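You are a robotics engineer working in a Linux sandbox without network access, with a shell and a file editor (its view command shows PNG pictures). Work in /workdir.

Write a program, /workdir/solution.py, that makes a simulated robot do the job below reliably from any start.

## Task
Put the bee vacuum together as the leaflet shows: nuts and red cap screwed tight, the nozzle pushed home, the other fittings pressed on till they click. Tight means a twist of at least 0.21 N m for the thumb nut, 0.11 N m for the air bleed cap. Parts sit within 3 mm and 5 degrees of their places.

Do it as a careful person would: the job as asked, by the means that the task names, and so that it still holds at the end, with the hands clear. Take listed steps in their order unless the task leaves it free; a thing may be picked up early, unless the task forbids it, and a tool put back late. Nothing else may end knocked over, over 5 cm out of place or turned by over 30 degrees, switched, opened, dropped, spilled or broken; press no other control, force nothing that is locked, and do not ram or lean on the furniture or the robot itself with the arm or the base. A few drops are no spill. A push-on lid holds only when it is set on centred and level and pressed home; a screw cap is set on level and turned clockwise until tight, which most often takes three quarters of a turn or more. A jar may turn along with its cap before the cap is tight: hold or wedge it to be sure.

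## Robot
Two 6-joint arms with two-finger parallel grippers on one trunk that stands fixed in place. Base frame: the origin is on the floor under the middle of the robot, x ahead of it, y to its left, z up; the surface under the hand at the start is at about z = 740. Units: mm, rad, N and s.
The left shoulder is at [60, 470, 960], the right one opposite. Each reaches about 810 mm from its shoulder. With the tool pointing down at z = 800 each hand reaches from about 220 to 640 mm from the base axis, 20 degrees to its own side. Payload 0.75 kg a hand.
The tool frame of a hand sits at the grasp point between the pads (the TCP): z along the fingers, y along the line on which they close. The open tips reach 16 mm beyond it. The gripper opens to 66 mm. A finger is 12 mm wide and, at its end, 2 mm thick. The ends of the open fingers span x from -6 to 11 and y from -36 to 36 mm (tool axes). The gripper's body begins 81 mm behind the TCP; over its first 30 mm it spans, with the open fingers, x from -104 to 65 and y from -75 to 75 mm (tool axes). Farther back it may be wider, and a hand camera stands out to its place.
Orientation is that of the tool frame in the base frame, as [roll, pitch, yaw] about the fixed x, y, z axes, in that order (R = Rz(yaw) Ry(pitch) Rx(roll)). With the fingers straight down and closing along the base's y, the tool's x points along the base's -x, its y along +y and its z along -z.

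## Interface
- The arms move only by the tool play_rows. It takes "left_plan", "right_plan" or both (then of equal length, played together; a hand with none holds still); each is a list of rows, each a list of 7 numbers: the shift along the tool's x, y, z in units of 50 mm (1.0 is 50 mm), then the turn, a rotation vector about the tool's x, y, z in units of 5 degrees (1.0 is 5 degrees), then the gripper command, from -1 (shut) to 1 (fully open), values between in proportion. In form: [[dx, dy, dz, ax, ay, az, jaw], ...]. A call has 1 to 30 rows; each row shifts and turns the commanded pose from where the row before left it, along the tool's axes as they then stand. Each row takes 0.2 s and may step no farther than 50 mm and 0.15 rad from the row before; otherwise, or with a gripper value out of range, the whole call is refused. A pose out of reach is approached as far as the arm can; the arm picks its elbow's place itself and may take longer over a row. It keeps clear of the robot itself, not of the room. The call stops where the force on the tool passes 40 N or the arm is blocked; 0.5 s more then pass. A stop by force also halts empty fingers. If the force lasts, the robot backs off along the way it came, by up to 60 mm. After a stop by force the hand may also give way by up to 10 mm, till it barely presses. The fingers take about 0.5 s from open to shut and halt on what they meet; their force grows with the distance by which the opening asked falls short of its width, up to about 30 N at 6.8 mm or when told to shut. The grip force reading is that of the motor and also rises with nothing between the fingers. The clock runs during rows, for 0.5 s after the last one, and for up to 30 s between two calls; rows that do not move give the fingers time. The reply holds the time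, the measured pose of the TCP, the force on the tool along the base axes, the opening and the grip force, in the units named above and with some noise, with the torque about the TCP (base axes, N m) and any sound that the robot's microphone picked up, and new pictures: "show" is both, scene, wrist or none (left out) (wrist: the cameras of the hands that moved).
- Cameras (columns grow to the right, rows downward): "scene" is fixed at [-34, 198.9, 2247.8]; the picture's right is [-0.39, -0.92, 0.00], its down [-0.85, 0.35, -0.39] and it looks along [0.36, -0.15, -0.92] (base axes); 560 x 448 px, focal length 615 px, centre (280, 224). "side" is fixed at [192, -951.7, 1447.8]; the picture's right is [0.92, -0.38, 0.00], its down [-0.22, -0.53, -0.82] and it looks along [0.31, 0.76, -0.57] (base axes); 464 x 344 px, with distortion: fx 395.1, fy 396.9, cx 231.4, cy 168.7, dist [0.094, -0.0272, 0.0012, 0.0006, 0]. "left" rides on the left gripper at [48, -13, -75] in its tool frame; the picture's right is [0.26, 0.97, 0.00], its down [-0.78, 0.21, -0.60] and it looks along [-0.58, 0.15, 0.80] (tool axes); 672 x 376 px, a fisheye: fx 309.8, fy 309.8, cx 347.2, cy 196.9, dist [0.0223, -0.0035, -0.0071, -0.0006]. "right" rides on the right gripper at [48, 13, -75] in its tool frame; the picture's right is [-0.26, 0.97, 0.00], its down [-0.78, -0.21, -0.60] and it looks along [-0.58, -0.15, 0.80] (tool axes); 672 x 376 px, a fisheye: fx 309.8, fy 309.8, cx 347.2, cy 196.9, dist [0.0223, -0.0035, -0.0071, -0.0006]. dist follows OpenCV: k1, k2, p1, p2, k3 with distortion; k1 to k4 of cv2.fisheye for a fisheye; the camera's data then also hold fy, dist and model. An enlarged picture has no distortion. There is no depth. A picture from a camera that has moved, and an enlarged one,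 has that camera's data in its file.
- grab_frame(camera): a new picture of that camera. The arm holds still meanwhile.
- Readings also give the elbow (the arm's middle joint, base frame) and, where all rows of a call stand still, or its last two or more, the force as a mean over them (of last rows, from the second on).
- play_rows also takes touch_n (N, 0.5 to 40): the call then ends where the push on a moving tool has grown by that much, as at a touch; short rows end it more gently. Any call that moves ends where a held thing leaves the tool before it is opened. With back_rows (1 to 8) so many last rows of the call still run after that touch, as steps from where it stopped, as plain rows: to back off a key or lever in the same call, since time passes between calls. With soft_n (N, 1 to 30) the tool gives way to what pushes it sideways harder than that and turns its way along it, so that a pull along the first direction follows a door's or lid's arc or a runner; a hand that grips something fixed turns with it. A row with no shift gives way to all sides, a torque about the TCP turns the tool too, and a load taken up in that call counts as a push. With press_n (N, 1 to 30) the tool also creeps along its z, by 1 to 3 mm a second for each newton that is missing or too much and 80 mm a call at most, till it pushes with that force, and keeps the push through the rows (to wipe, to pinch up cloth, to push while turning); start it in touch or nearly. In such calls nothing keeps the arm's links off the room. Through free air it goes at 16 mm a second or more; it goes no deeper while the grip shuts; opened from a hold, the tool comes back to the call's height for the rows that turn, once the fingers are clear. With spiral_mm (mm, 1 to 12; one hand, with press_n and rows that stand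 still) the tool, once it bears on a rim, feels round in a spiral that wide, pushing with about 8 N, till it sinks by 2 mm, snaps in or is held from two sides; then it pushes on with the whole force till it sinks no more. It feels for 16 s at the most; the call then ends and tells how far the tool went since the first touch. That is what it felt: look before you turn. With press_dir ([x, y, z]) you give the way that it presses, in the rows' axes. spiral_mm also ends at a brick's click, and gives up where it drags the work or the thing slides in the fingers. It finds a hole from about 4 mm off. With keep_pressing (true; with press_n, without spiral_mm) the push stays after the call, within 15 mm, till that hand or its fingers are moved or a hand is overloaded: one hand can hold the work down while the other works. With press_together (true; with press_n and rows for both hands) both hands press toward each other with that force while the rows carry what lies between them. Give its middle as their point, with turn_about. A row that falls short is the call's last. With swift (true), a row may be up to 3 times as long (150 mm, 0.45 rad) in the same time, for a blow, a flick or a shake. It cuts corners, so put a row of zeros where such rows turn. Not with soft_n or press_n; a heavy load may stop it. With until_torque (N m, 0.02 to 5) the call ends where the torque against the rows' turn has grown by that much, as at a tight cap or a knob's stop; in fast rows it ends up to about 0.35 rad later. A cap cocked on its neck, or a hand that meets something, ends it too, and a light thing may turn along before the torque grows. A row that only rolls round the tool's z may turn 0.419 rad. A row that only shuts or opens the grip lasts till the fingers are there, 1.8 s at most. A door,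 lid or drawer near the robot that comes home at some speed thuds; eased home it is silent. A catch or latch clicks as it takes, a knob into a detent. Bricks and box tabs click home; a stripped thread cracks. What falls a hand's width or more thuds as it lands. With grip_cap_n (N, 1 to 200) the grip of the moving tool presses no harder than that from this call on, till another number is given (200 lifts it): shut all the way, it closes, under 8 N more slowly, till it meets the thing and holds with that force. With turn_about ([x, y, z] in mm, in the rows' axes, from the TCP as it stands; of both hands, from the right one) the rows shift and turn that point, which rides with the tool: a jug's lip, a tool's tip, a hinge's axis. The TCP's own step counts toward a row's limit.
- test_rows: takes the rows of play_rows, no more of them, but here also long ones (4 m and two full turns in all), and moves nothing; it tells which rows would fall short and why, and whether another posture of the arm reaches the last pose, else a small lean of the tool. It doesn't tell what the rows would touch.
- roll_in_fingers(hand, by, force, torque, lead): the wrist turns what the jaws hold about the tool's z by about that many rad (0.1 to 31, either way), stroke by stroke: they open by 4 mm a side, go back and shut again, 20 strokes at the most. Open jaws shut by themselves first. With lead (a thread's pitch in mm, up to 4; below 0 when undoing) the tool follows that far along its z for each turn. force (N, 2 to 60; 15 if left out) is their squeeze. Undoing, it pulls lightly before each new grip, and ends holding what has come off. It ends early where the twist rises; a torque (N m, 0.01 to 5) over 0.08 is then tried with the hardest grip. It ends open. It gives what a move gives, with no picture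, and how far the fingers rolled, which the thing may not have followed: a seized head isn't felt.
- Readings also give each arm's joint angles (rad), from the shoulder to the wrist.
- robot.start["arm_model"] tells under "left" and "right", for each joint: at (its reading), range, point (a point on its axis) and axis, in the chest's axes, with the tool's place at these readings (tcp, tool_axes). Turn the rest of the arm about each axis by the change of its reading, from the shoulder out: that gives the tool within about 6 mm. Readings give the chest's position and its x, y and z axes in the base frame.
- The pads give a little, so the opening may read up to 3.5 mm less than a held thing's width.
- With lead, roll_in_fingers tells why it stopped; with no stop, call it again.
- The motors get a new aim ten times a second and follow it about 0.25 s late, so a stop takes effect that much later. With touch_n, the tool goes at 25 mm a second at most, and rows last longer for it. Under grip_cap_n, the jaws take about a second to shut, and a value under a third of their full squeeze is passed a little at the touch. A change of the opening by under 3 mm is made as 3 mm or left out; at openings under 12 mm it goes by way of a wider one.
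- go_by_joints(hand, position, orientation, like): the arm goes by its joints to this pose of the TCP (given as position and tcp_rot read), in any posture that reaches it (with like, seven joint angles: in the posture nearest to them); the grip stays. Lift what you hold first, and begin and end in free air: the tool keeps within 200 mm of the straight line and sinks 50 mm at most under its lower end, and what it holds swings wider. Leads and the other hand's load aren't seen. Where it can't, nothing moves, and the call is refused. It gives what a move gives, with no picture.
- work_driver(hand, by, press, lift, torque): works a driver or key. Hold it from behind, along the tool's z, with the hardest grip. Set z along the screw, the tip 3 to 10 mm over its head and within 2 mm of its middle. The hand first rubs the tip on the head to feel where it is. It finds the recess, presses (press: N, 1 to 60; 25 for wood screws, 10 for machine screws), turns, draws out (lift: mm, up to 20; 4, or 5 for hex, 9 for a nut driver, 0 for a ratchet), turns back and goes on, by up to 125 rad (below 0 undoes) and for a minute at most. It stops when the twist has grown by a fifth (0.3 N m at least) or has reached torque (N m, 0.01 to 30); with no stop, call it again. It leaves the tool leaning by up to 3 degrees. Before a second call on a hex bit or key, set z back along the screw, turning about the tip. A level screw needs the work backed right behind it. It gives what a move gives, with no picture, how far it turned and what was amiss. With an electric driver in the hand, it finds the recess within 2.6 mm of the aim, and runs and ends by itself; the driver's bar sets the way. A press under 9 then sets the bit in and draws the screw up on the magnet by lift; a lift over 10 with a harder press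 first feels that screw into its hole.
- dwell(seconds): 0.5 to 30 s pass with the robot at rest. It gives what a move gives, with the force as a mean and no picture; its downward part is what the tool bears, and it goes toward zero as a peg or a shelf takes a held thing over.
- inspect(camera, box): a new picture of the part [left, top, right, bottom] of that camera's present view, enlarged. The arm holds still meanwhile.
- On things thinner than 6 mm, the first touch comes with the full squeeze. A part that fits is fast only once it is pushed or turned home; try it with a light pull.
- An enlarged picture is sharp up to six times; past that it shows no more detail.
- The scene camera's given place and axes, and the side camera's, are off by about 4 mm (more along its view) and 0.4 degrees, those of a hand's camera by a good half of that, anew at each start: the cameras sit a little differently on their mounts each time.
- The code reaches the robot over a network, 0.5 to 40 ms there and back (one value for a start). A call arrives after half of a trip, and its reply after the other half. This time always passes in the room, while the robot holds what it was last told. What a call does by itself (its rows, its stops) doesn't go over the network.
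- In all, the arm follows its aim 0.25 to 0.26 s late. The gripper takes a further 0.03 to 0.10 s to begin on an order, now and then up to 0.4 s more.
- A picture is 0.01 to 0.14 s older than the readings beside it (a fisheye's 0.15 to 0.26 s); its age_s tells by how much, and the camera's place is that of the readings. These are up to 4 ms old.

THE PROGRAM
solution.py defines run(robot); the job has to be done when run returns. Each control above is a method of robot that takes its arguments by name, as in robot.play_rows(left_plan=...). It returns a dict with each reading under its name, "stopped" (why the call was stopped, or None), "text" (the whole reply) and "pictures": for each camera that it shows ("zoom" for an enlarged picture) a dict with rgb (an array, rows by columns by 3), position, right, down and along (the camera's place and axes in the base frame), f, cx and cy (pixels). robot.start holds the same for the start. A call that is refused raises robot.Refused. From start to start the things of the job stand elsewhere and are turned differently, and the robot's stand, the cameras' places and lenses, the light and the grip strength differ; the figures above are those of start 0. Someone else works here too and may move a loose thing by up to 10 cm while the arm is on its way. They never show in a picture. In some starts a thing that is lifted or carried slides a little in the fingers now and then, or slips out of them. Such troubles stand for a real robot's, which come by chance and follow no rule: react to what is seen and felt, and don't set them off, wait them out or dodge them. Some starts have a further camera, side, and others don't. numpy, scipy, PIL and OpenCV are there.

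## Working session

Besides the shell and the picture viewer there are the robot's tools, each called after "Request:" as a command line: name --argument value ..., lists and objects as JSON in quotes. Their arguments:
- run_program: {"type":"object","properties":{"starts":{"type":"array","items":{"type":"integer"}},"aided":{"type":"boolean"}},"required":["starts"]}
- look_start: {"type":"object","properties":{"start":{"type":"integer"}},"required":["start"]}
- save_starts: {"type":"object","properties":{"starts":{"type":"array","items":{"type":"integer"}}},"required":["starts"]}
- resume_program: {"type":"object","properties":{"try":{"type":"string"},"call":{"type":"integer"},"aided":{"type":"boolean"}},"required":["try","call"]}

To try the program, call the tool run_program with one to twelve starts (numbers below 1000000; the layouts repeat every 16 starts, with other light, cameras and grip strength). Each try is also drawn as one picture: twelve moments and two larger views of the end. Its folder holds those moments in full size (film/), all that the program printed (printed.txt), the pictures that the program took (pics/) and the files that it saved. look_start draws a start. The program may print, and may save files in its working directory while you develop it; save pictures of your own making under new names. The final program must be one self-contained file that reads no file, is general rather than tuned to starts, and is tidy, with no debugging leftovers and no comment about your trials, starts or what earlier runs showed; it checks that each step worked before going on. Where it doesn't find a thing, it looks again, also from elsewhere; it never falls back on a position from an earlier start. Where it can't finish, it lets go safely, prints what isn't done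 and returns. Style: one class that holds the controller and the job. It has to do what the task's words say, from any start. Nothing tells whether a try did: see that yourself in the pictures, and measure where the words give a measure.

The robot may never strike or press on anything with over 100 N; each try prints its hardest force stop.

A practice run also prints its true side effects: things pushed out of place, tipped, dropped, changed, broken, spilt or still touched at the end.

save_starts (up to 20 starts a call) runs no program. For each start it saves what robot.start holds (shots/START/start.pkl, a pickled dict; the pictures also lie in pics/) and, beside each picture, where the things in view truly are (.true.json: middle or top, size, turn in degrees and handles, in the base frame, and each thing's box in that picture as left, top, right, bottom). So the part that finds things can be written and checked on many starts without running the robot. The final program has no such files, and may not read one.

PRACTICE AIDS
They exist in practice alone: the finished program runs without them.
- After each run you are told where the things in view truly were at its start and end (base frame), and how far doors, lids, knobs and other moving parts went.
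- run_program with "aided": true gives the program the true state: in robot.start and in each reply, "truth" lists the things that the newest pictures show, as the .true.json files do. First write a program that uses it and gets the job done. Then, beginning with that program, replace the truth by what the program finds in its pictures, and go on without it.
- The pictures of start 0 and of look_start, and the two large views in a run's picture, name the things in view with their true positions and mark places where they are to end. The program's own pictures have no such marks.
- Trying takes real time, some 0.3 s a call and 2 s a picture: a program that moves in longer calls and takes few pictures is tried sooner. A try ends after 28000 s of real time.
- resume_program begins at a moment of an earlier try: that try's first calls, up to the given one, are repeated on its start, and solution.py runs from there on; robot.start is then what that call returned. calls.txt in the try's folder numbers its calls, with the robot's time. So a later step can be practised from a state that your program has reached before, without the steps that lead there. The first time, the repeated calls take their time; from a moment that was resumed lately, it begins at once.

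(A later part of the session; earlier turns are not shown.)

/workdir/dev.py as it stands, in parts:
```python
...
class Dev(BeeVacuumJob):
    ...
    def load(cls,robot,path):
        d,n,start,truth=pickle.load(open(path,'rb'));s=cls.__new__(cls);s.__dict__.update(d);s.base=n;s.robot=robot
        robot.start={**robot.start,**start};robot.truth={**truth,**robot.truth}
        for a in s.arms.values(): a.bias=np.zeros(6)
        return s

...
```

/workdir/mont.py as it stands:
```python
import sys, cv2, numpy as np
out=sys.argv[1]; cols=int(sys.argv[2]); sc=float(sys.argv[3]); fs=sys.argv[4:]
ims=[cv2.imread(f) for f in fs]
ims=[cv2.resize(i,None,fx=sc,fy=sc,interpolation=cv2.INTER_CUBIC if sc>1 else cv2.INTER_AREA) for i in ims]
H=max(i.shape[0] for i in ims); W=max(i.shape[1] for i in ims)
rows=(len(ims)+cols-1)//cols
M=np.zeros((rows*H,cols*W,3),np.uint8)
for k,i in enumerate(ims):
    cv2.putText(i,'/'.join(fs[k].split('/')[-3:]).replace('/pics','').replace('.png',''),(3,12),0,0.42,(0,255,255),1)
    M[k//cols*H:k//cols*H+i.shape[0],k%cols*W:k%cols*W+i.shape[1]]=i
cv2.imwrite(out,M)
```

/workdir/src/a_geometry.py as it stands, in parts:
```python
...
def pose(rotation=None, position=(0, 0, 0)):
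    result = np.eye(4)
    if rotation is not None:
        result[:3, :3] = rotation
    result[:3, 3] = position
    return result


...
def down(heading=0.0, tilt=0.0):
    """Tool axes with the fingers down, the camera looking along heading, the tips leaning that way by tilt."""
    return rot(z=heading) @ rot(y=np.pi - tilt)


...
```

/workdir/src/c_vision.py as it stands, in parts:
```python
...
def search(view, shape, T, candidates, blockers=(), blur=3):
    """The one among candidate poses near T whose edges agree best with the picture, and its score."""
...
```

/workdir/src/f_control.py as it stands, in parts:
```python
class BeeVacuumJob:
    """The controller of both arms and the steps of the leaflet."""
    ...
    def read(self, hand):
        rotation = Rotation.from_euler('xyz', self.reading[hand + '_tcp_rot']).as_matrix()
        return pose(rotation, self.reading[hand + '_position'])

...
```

```bash
cd /workdir && cat > probe.py <<'E'
import pickle
def probe(robot):
    s=BeeVacuumJob(robot);out=[];A=s.read('left')
    for y in (-50,100,200,320,470):
      for z in (770,900,1050):
        for hd,tl in ((0,0),(90,0),(180,0),(-90,0),(0,40),(-60,40)):
            Ps=[pose(down(hd*DEG,tl*DEG),(x,y,z)) for x in range(420,120,-10)]
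            rows=[];B=A
            for P in Ps:
                w=gap(B,P);B=P;rows.append([*(w[:3]/50),*(w[3:]/(5*DEG)),1.0])
            try: t=robot.test_rows(left_plan=np.array(rows).tolist())['text']
            except robot.Refused as e: t='REF '+str(e)
            out.append((y,z,hd,tl,t))
    pickle.dump(out,open('/workdir/probe.pkl','wb'));print(out[0][4][:300]);print(out[40][4][:600])
E
cat > solution.py <<'E'
exec(open('/workdir/dev.py').read())
exec(open('/workdir/probe.py').read())
def run(robot): probe(robot)
E
python mont.py /tmp/m.jpg 3 0.62 runs/074_start5/ov/20[0-3].jpg runs/074_start5/ov/127.jpg runs/074_start5/ov/131.jpg; sed -n 120,190p src/c_vision.py; grep -n -A8 "def filter_\|'filter'" src/b_models.py | head -40
```

```text
def span(half, pitch):
    count = int(np.ceil(half / pitch))
    return np.arange(-count, count + 1) * pitch


def search(view, shape, T, candidates, blockers=(), blur=3):
    """The one among candidate poses near T whose edges agree best with the picture, and its score."""
    points, _, normals = visible_edges(view, shape, T, blockers)
    if len(points) < 8:
        return T, 0.0
    every, maps = 1 + len(points) // 250, ridge_maps(view, int(np.clip(blur / 1.5, 1, 9)) | 1)
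    points, normals = points[::every], normals[::every]
    direction = np.round(np.arctan2(normals[:, 1], normals[:, 0]) / (np.pi / 8)).astype(int) % 8
    scores = []
    for first in range(0, len(candidates), 1000):
        seen = inv(view.camera) @ candidates[first:first + 1000]
        uv = pixels(view, points @ seen[:, :3, :3].transpose(0, 2, 1) + seen[:, None, :3, 3])
        inside = in_picture(view, uv)
        uv = np.where(inside[..., None], uv / 2, 0).astype(int)
        scores.append(np.where(inside, maps[direction, uv[..., 1], uv[..., 0]], 0.12).mean(1))
    scores = np.concatenate(scores)
    return candidates[scores.argmax()], float(scores.max())


def around(T, within, pitch, heights=(0,), yaws=(0,)):
    """Poses on a level grid about pose T, raised by each of the heights and turned by each of the yaws."""
    return pose(None, T[:3, 3]) @ shifts(span(within, pitch), span(within, pitch), heights, yaws) @ pose(T[:3, :3])


def fit(view, shape, T, doubt, blockers=(), reaches=(12, 8, 5, 3, 2.5), prior=None):
    """Draws a shape's pose onto the picture's edges. doubt: how far, along the base's axes, it may be from the prior."""
    prior = T if prior is None else prior
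    axes = np.kron(np.eye(2), prior[:3, :3]) / np.array(doubt, float)[:, None]
    firmness = axes.T @ axes
    for reach in reaches:
        points, uv, normals = visible_edges(view, shape, T, blockers)
        if len(points) < 8:
            return Record(T=T, share=0.0, count=0, information=np.zeros((6, 6)))
        rough = shape.rough * view.f / norm(apply(T, points.mean(0)) - view.camera[:3, 3])
        distance, weight = nearest_edges(view, uv, normals, reach + 1.5 * rough)
        wanted = (uv * normals).sum(1) + distance
        for round_ in range(4):
            seen = inv(view.camera) @ T
            local = apply(seen, points)
            miss = wanted - (pixels(view, local) * normals).sum(1)
            pull = view.f / local[:, 2:] * np.c_[normals, -(normals * local[:, :2]).sum(1) / local[:, 2]] @ seen[:3, :3]
            jacobian = np.c_[pull, np.cross(points, pull)]
            trust = weight / (1 + (miss / max(0.6 + 2 * rough, 0.6 * reach / (1 + round_))) ** 2) / 4
            information = jacobian.T @ (jacobian * trust[:, None])
            T = T @ step(np.linalg.solve(information + firmness, jacobian.T @ (trust * miss) + firmness @ gap(T, prior)))
    agree = (abs(miss) < 1.3 + 1.3 * rough) & (weight > 0)
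    return Record(T=T, share=float(agree.mean()), count=int(agree.sum()), information=information)


def best_fit(view, shape, T, doubt, blockers=()):
    """Fits from several distances, since edges that lie close together are easily mistaken for one another.

    A small part hardly shows how it leans, so it is turned only if that fits clearly better."""
    ray, best = apply(T, (shape.low + shape.high) / 2) - view.camera[:3, 3], None
    small = norm(shape.high - shape.low) < 70 and doubt[3] > 0.01
    starts = ((0, 6), (0, 14), (0.015, 10), (-0.015, 10), (0.035, 10), (-0.035, 10))
    for doubt, gain in [((*doubt[:3], 0.002, 0.002, doubt[5]), 0.02), (doubt, 0.06)] if small else [(doubt, 0.02)]:
        for nearer, reach in starts:
            found = fit(view, shape, pose(None, -nearer * ray) @ T, doubt, blockers, (reach, reach, 5, 3, 2.5), T)
            best = found if best is None or found.share > best.share + gain else best
            if best.share > 0.88:
                return best
    return best
167:    'filter': model(turned((19.5, 1.5), (19.5, 16.5)) + [circle(18, 0), circle(18, 18), tube(18, 0, 0, 18)], 0.15),
168-    'motor': model(turned((27, 0), (27, 33.3), (27, 45.7)) + [tube(27, 0, 45, 62), tube(25, 0, 62, 64.7), tube(17.5, 0, 64, 75)]
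169-                   + [flank(27, 46, 27, 62), circle(26.2, 63.3, count=30), circle(17.2, 74.6, count=24)]
170-                   + [circle(r + d, 75.2, count=16) for r in (3.5, 7.5, 11.5) for d in (-0.7, 0.7)], 0.15),
171-    'battery': battery_model(),
172-    'muffler': model(turned((22.5, 0), (22.5, 22), (19, 26)), 0.15),
173-    'elbow': elbow_model(),
174-    'board': board_model(),
175-    'leaflet': leaflet_model(),
```

Request:
run_program --starts '[6]'

```text
start 6: the program ran to its end; ended at 1 s after 90 calls; force stops 0; side effects: none; picture: runs/075_start6/film.png
truly, at the start (base frame, mm): vacuum can middle [472.0, 0.0, 808.0], turned 92.0 degrees; mesh catch cage middle [429.0, 201.0, 790.0], turned -70.0 degrees; seal ring middle [255.0, 203.0, 744.0], turned -172.0 degrees; vacuum top plate middle [291.0, -288.0, 753.0], turned -89.0 degrees; fan filter middle [307.0, 335.0, 749.0], turned -96.0 degrees; suction nozzle middle [350.0, -434.0, 765.0], turned -90.0 degrees; catch cage top middle [574.0, 350.0, 751.0], turned 57.0 degrees; thumb nut middle [292.0, -5.0, 748.0], turned 57.0 degrees; thumb nut middle [369.0, 402.0, 748.0], turned 30.0 degrees; thumb nut middle [365.0, 352.0, 748.0], turned 97.0 degrees; air bleed cap middle [432.0, 411.0, 748.0], turned 140.0 degrees; fan motor middle [473.0, -287.0, 777.0], turned -133.0 degrees; exhaust muffler middle [461.0, -199.0, 753.0], turned -5.0 degrees; battery pack middle [553.0, -339.0, 765.0], turned -65.0 degrees; inlet elbow middle [476.0, -566.0, 761.0], turned -46.0 degrees
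truly, at the end (base frame, mm): vacuum can middle [472.0, 0.0, 808.0], turned 92.0 degrees; mesh catch cage middle [429.0, 201.0, 790.0], turned -70.0 degrees; seal ring middle [255.0, 203.0, 744.0], turned -172.0 degrees; vacuum top plate middle [291.0, -288.0, 753.0], turned -89.0 degrees; fan filter middle [307.0, 335.0, 749.0], turned -96.0 degrees; suction nozzle middle [350.0, -434.0, 765.0], turned -90.0 degrees; catch cage top middle [574.0, 350.0, 751.0], turned 57.0 degrees; thumb nut middle [292.0, -5.0, 748.0], turned 57.0 degrees; thumb nut middle [369.0, 402.0, 748.0], turned 30.0 degrees; thumb nut middle [365.0, 352.0, 748.0], turned 97.0 degrees; air bleed cap middle [432.0, 411.0, 748.0], turned 140.0 degrees; fan motor middle [473.0, -287.0, 777.0], turned -133.0 degrees; exhaust muffler middle [461.0, -199.0, 753.0], turned -5.0 degrees; battery pack middle [553.0, -339.0, 765.0], turned -65.0 degrees; inlet elbow middle [476.0, -566.0, 761.0], turned -46.0 degrees
left hand would fall short: row 1, 2, 3, 4, 5, 6, 24, 25, 26, 27, 28, 29, 30 (row 1: joint 2 at its end (1 is at the shoulder); short by 46.0 mm and 0.0 rad; no clear posture reaches the last pose from here)
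left hand would fall short: row 16, 17, 18, 19, 20, 21, 22, 23, 24, 25, 26, 27, 28, 29, 30 (row 16: the arm would meet the robot's body; short by 7.0 mm and 0.0 rad; no clear posture reaches the last pose from here)
```

View /tmp/m.jpg

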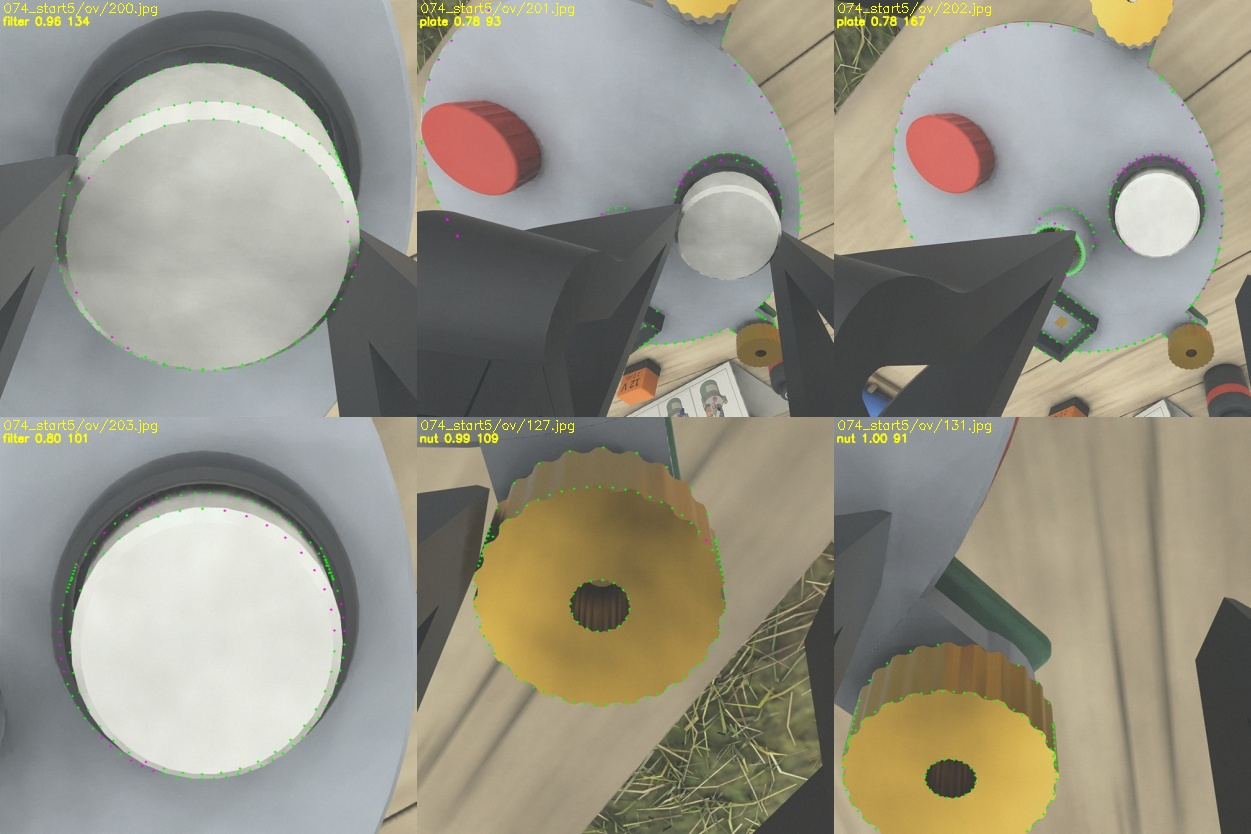

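```bash
cd /workdir && sed -n '/^# 9 nut/,/^# 14/p' runs/074_start5/printed.txt | cut -c1-170; python - <<'E'
exec(open('/workdir/dev.py').read())
import pickle,re
for y,z,hd,tl,t in pickle.load(open('probe.pkl','rb')):
    m=re.search(r'short: row ([\d, ]+)\(row (\d+): ([^;]*)',t)
    if not m: print(y,z,hd,tl,'ok');continue
    rows=[int(v) for v in m[1].split(',')];k=31
    while k-1 in rows: k-=1
    print(y,z,hd,tl,'x',420-10*(k-1),'' if 'body' in m[3] else m[3][:8],end=' | ' if hd!=-60 else '\n')
E
```

```text
# 9 nut 3: call 405 clock 664 cpu 37 ov100
 shift nut left to [542. 312.]
 take nut left at [619.   220.83] tilt 12 clock 664.2
   width 26.7 grasp off [-0.39 -0.05  0.96  0.19 -0.43  0.34]
 take nut left at [540.43 312.85] tilt 0 clock 708.9
   width 26.7 grasp off [-0.04 -0.01  1.23  0.14 -0.49 -0.38]
   TRUE on can nut [ -0.2  98.9 131. ] tilt 0 yaw 49
   TRUE on can nut [ 92.2 -32.4 131. ] tilt 0 yaw 142
   TRUE on can nut [-92.  -32.8 131. ] tilt 0 yaw 10
# 10 tightening nut 1: call 509 clock 822 cpu 40 ov121
  [538 play_rows] stopped in row 3 (left hand): the torque grew by the amount asked; the commanded pose is now the measured one
!! call 560 ov128 screw_tight>tighten>stroke>regrip the nut is not seen between the fingers
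Trying again, since the nut is not seen between the fingers.
# 10 tightening nut 1: call 575 clock 926 cpu 47 ov128
  [586 play_rows] stopped in row 6 (left hand): the held thing left the tool; the commanded pose is now the measured one
!! call 590 ov132 screw_tight>tighten>twist_up>regrip the nut is not seen between the fingers
Trying again, since the nut is not seen between the fingers.
# 10 tightening nut 1: call 604 clock 966 cpu 53 ov132
  [618 play_rows] stopped in row 2 (left hand): the torque grew by the amount asked; the commanded pose is now the measured one
   measured nut (array([-91.4 , -34.41, 127.57]), 'lean 0.6')
   TRUE on can nut [  0.9  98.1 131. ] tilt 0 yaw 49
   TRUE on can nut [ 91.9 -33.9 131. ] tilt 0 yaw -157
   TRUE on can nut [-92.2 -33.2 129. ] tilt 0 yaw 48
# 11 tightening nut 2: call 632 clock 1004 cpu 54 ov139
  [654 play_rows] stopped in row 9 (left hand): the torque grew by the amount asked; the commanded pose is now the measured one
  [683 play_rows] stopped in row 2 (left hand): the torque grew by the amount asked; the commanded pose is now the measured one
   measured nut (array([  0.31,  98.03, 128.6 ]), 'lean 0.1')
   TRUE on can nut [ -0.   98.4 129. ] tilt 0 yaw -177
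   TRUE on can nut [ 92.1 -32.9 131. ] tilt 0 yaw -156
   TRUE on can nut [-92.2 -33.2 129. ] tilt 0 yaw 50
# 12 tightening nut 3: call 710 clock 1108 cpu 56 ov149
  [728 play_rows] stopped in row 25 (left hand): the torque grew by the amount asked; the commanded pose is now the measured one
   measured nut (array([ 92.89, -32.79, 128.18]), 'lean 0.2')
   TRUE on can nut [ -0.   98.4 129. ] tilt 0 yaw -177
   TRUE on can nut [ 92.1 -32.9 129. ] tilt 0 yaw -83
   TRUE on can nut [-91.5 -34.4 129. ] tilt 0 yaw 51
# 13 checking nut 1: call 754 clock 1171 cpu 57 ov157
   measured nut (array([-91.32, -34.07, 127.93]), 'lean 0.2')
# 14 checking nut 2: call 773 clock 1195 cpu 58 ov163
-50 770 0 0 x 190 joint 2  | -50 770 90 0 x 230 joint 2  | -50 770 180 0 x 190 joint 2  | -50 770 -90 0 x 230 joint 2  | -50 770 0 40 x 270  | -50 770 -60 40 x 270 
-50 900 0 0 x 420 the arm  | -50 900 90 0 x 420 the arm  | -50 900 180 0 x 420 the arm  | -50 900 -90 0 x 420 the arm  | -50 900 0 40 x 120 the arm  | -50 900 -60 40 ok
-50 1050 0 0 x 120 the arm  | -50 1050 90 0 x 120 the arm  | -50 1050 180 0 x 120 the arm  | -50 1050 -90 0 x 420 the arm  | -50 1050 0 40 x 420 the arm  | -50 1050 -60 40 ok
100 770 0 0 x 190  | 100 770 90 0 x 230  | 100 770 180 0 x 190  | 100 770 -90 0 x 230  | 100 770 0 40 x 270  | 100 770 -60 40 x 270 
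100 900 0 0 ok
100 900 90 0 ok
100 900 180 0 ok
100 900 -90 0 ok
100 900 0 40 ok
100 900 -60 40 ok
100 1050 0 0 ok
100 1050 90 0 ok
100 1050 180 0 ok
100 1050 -90 0 ok
100 1050 0 40 ok
100 1050 -60 40 ok
200 770 0 0 x 190  | 200 770 90 0 x 230  | 200 770 180 0 x 190  | 200 770 -90 0 x 230  | 200 770 0 40 x 270  | 200 770 -60 40 x 270 
200 900 0 0 ok
200 900 90 0 ok
200 900 180 0 ok
200 900 -90 0 ok
200 900 0 40 ok
200 900 -60 40 ok
200 1050 0 0 ok
200 1050 90 0 ok
200 1050 180 0 ok
200 1050 -90 0 ok
200 1050 0 40 ok
200 1050 -60 40 ok
320 770 0 0 x 190  | 320 770 90 0 x 230  | 320 770 180 0 x 190  | 320 770 -90 0 x 230  | 320 770 0 40 x 270  | 320 770 -60 40 x 280 joint 6 
320 900 0 0 ok
320 900 90 0 ok
320 900 180 0 ok
320 900 -90 0 ok
320 900 0 40 ok
320 900 -60 40 ok
320 1050 0 0 ok
320 1050 90 0 ok
320 1050 180 0 ok
320 1050 -90 0 ok
320 1050 0 40 ok
320 1050 -60 40 ok
470 770 0 0 x 220  | 470 770 90 0 x 240  | 470 770 180 0 x 420 joint 6  | 470 770 -90 0 x 230  | 470 770 0 40 x 420 the arm  | 470 770 -60 40 x 270 
470 900 0 0 x 170  | 470 900 90 0 x 190  | 470 900 180 0 x 420 joint 6  | 470 900 -90 0 x 190  | 470 900 0 40 x 220  | 470 900 -60 40 x 200 
470 1050 0 0 ok
470 1050 90 0 ok
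470 1050 180 0 x 420 joint 6  | 470 1050 -90 0 ok
470 1050 0 40 ok
470 1050 -60 40 ok
```

```bash
cd /workdir && python mont.py /tmp/m.jpg 4 0.5 runs/074_start4/ov/21[5-8].jpg runs/074_start11/ov/24[4-7].jpg runs/074_start11/ov/26[56].jpg runs/074_start12/ov/25[56].jpg; for s in 4 11 12; do sed -n '/^# 20 batt/,/^# 21/p' runs/074_start$s/printed.txt | grep -v "out of reach" | cut -c1-150; done;  sed -n '/^# 6 plate/,/^# 7/p' runs/074_start11/printed.txt | cut -c1-150; sed -n '/^# 2 cage/,/^# 3/p' runs/074_start12/printed.txt | cut -c1-150
```

```text
# 20 battery: call 938 clock 1413 cpu 59 ov211
 take battery right at [ 588.02 -132.55] tilt 34 clock 1413.4
   width 29.3 grasp off [ 0.53 -0.37  0.95 -0.3  -0.54 -0.23]
!! call 971 ov219 put_on>insert>insert>line_up>settle>settle the right hand is held up by something
Trying again, since the right hand is held up by something.
# 20 battery: call 995 clock 1494 cpu 67 ov220
 take battery right at [ 589.62 -131.65] tilt 34 clock 1493.8
   width 29.3 grasp off [-0.27 -0.43 -0.97 -0.74 -0.59  0.3 ]
  [1030 play_rows] heard: snap
   inserted, short 1.4 clicks 3
   measured battery (array([ 48.92,  18.88, 130.7 ]), 'lean 0.2')
   TRUE on can battery [ 50.   20.3 130. ] tilt 2 yaw 0
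# 21 muffler: call 1036 clock 1551 cpu 68 ov230
# 20 battery: call 972 clock 1458 cpu 67 ov212
 take battery right at [ 401.56 -450.51] tilt 34 clock 1457.6
   width 29.4 grasp off [ 0.91 -0.32 -0.27 -0.94  0.47  0.4 ]
  [1005 play_rows] heard: snap
   inserted, short 1.0 clicks 3
   measured battery (array([ 48.98,  19.01, 130.31]), 'lean 0.3')
   TRUE on can battery [ 48.4  20.2 129. ] tilt 1 yaw 0
# 21 muffler: call 1011 clock 1512 cpu 68 ov220
# 20 battery: call 956 clock 1427 cpu 70 ov207
 take battery right at [ 536.12 -355.76] tilt 34 clock 1427.3
   width 45.3 grasp off [-0.33 -0.24 -0.36 -0.7   1.04 -0.08]
!! call 980 ov215 put_on>insert>insert>line_up>settle>settle the right hand is held up by something
Trying again, since the right hand is held up by something.
# 20 battery: call 1005 clock 1504 cpu 78 ov216
 shift battery right to [246. -11.]
 take battery right at [ 538.35 -356.29] tilt 0 clock 1503.5
   width 29.3 grasp off [-1.83 -0.39  0.09 -0.69  1.17 -0.3 ]
 take battery left at [246.17 -10.11] tilt 0 clock 1548.6
   width 29.3 grasp off [ 1.01  0.42 -0.91  1.    0.49  0.96]
  [1060 play_rows] heard: snap
   inserted, short 1.0 clicks 3
   measured battery (array([ 49.04,  20.23, 130.86]), 'lean 0.5')
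   TRUE on can battery [ 48.6  21.2 129. ] tilt 1 yaw 0
# 21 muffler: call 1066 clock 1609 cpu 84 ov230
# 6 plate: call 234 clock 380 cpu 28 ov55
 take plate right at [ 411.54 -213.17] tilt 34 clock 395.8
  [249 play_rows] stopped in row 7 (right hand): the held thing left the tool; the commanded pose is now the measured one
!! call 250 ov58 put_on>fetch>take>take>glide>follow>follow the right arm was stopped: stopped in row 7 (right hand): the held thing left the tool; th
Trying again, since the right arm was stopped: stopped in row 7 (right hand): the held thing left the tool; the commanded pose is now the measured one
# 6 plate: call 265 clock 434 cpu 37 ov58
 take plate right at [ 408.69 -219.38] tilt 34 clock 454.1
   width 29.1 grasp off [ 1.16 -0.01  0.33  0.05  0.73 -0.02]
   inserted, short -1.8 clicks 1
   measured plate (array([  0.61,   2.23, 123.09]), 'lean 0.2')
   TRUE on can plate [ -0.4   1.4 122.8] tilt 0 yaw 0
# 7 nut 1: call 303 clock 497 cpu 39 ov69
# 2 cage: call 56 clock 138 cpu 16 ov14
 shift cage left to [ 269. -138.]
 take cage left at [640.48  66.04] tilt 34 clock 137.6
!! call 61 ov16 put_on>fetch>shift>shift>take>take>lay_hold>approach>expect the cage is not where it was seen
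Trying again, since the cage is not where it was seen.
# 2 cage: call 79 clock 177 cpu 25 ov16
 shift cage left to [ 269. -138.]
 take cage left at [683.22 126.93] tilt 34 clock 177.2
   width 2.4 grasp off [-0.58  0.23 -2.09  0.66 -0.38 -0.75]
 take cage right at [ 268.12 -138.48] tilt 0 clock 249.8
   width 1.8 grasp off [-2.48 -0.68  0.03 -0.65 -0.37 -0.5 ]
   inserted, short -0.6 clicks 0
   measured cage (array([-0.17, -1.41,  4.66]), 'lean 0.1')
   TRUE on can cage [-0.3 -0.5  6. ] tilt 0 yaw 50
# 3 cage top: call 161 clock 304 cpu 30 ov33
```

View /tmp/m.jpg

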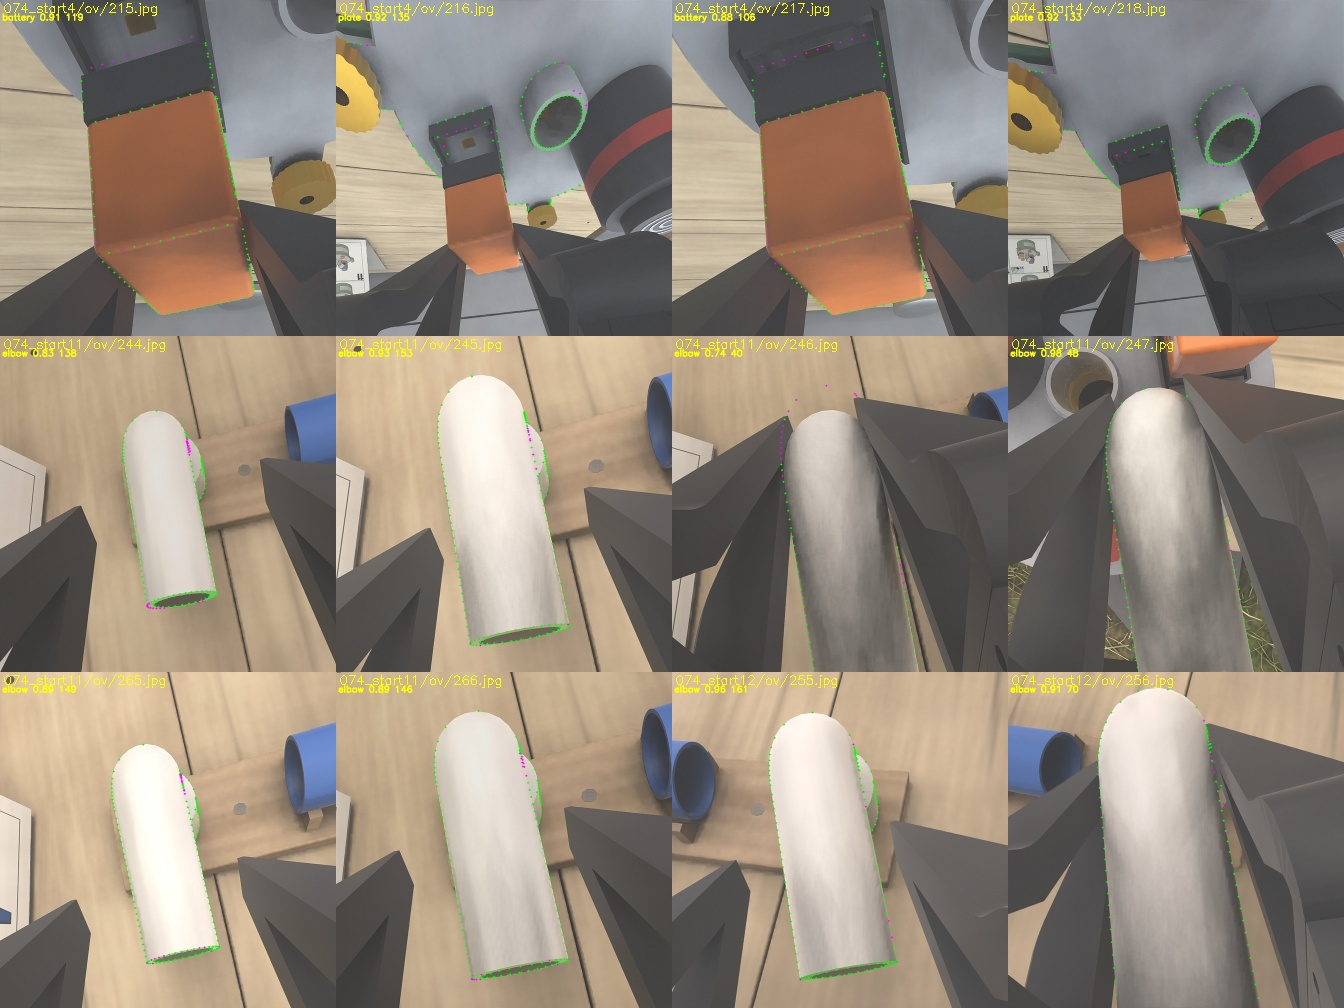

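```bash
cd /workdir && ls runs/074_start4 | head -40 | tr '\n' ' '; sed -n '958,972p' runs/074_start4/calls.txt | cut -c1-330; echo; sed -n '1116,1131p' runs/074_start11/calls.txt | cut -c1-330
```

```text
calls.txt ck_01.pkl ck_02.pkl ck_03.pkl ck_04.pkl ck_05.pkl ck_06.pkl ck_07.pkl ck_08.pkl ck_09.pkl ck_10.pkl ck_11.pkl ck_12.pkl ck_13.pkl ck_14.pkl ck_15.pkl ck_16.pkl ck_17.pkl ck_18.pkl ck_19.pkl ck_20.pkl ck_21.pkl ck_22.pkl ck_23.pkl ck_24.pkl film film.png ov pics printed.txt solution.py 958 1448.4 s play_rows
959 1450.5 s play_rows
960 1450.5 s inspect
961 1450.6 s inspect
962 1450.6 s inspect
963 1453.0 s play_rows
964 1453.1 s inspect
965 1453.1 s inspect
966 1454.7 s play_rows
967 1455.5 s play_rows
968 1456.3 s play_rows
969 1457.0 s play_rows
970 1457.7 s play_rows
971 1458.4 s go_by_joints
972 1461.2 s play_rows

1116 1668.8 s play_rows
1117 1668.8 s inspect
1118 1676.2 s play_rows
1119 1678.4 s play_rows
1120 1678.4 s inspect
1121 1681.3 s play_rows
1122 1681.3 s inspect
1123 1682.3 s play_rows
1124 1685.5 s play_rows
1125 1686.2 s play_rows
1126 1687.0 s play_rows
1127 1687.7 s play_rows
1128 1689.1 s play_rows
1129 1691.4 s play_rows
1130 1691.4 s inspect
1131 1698.3 s play_rows
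```

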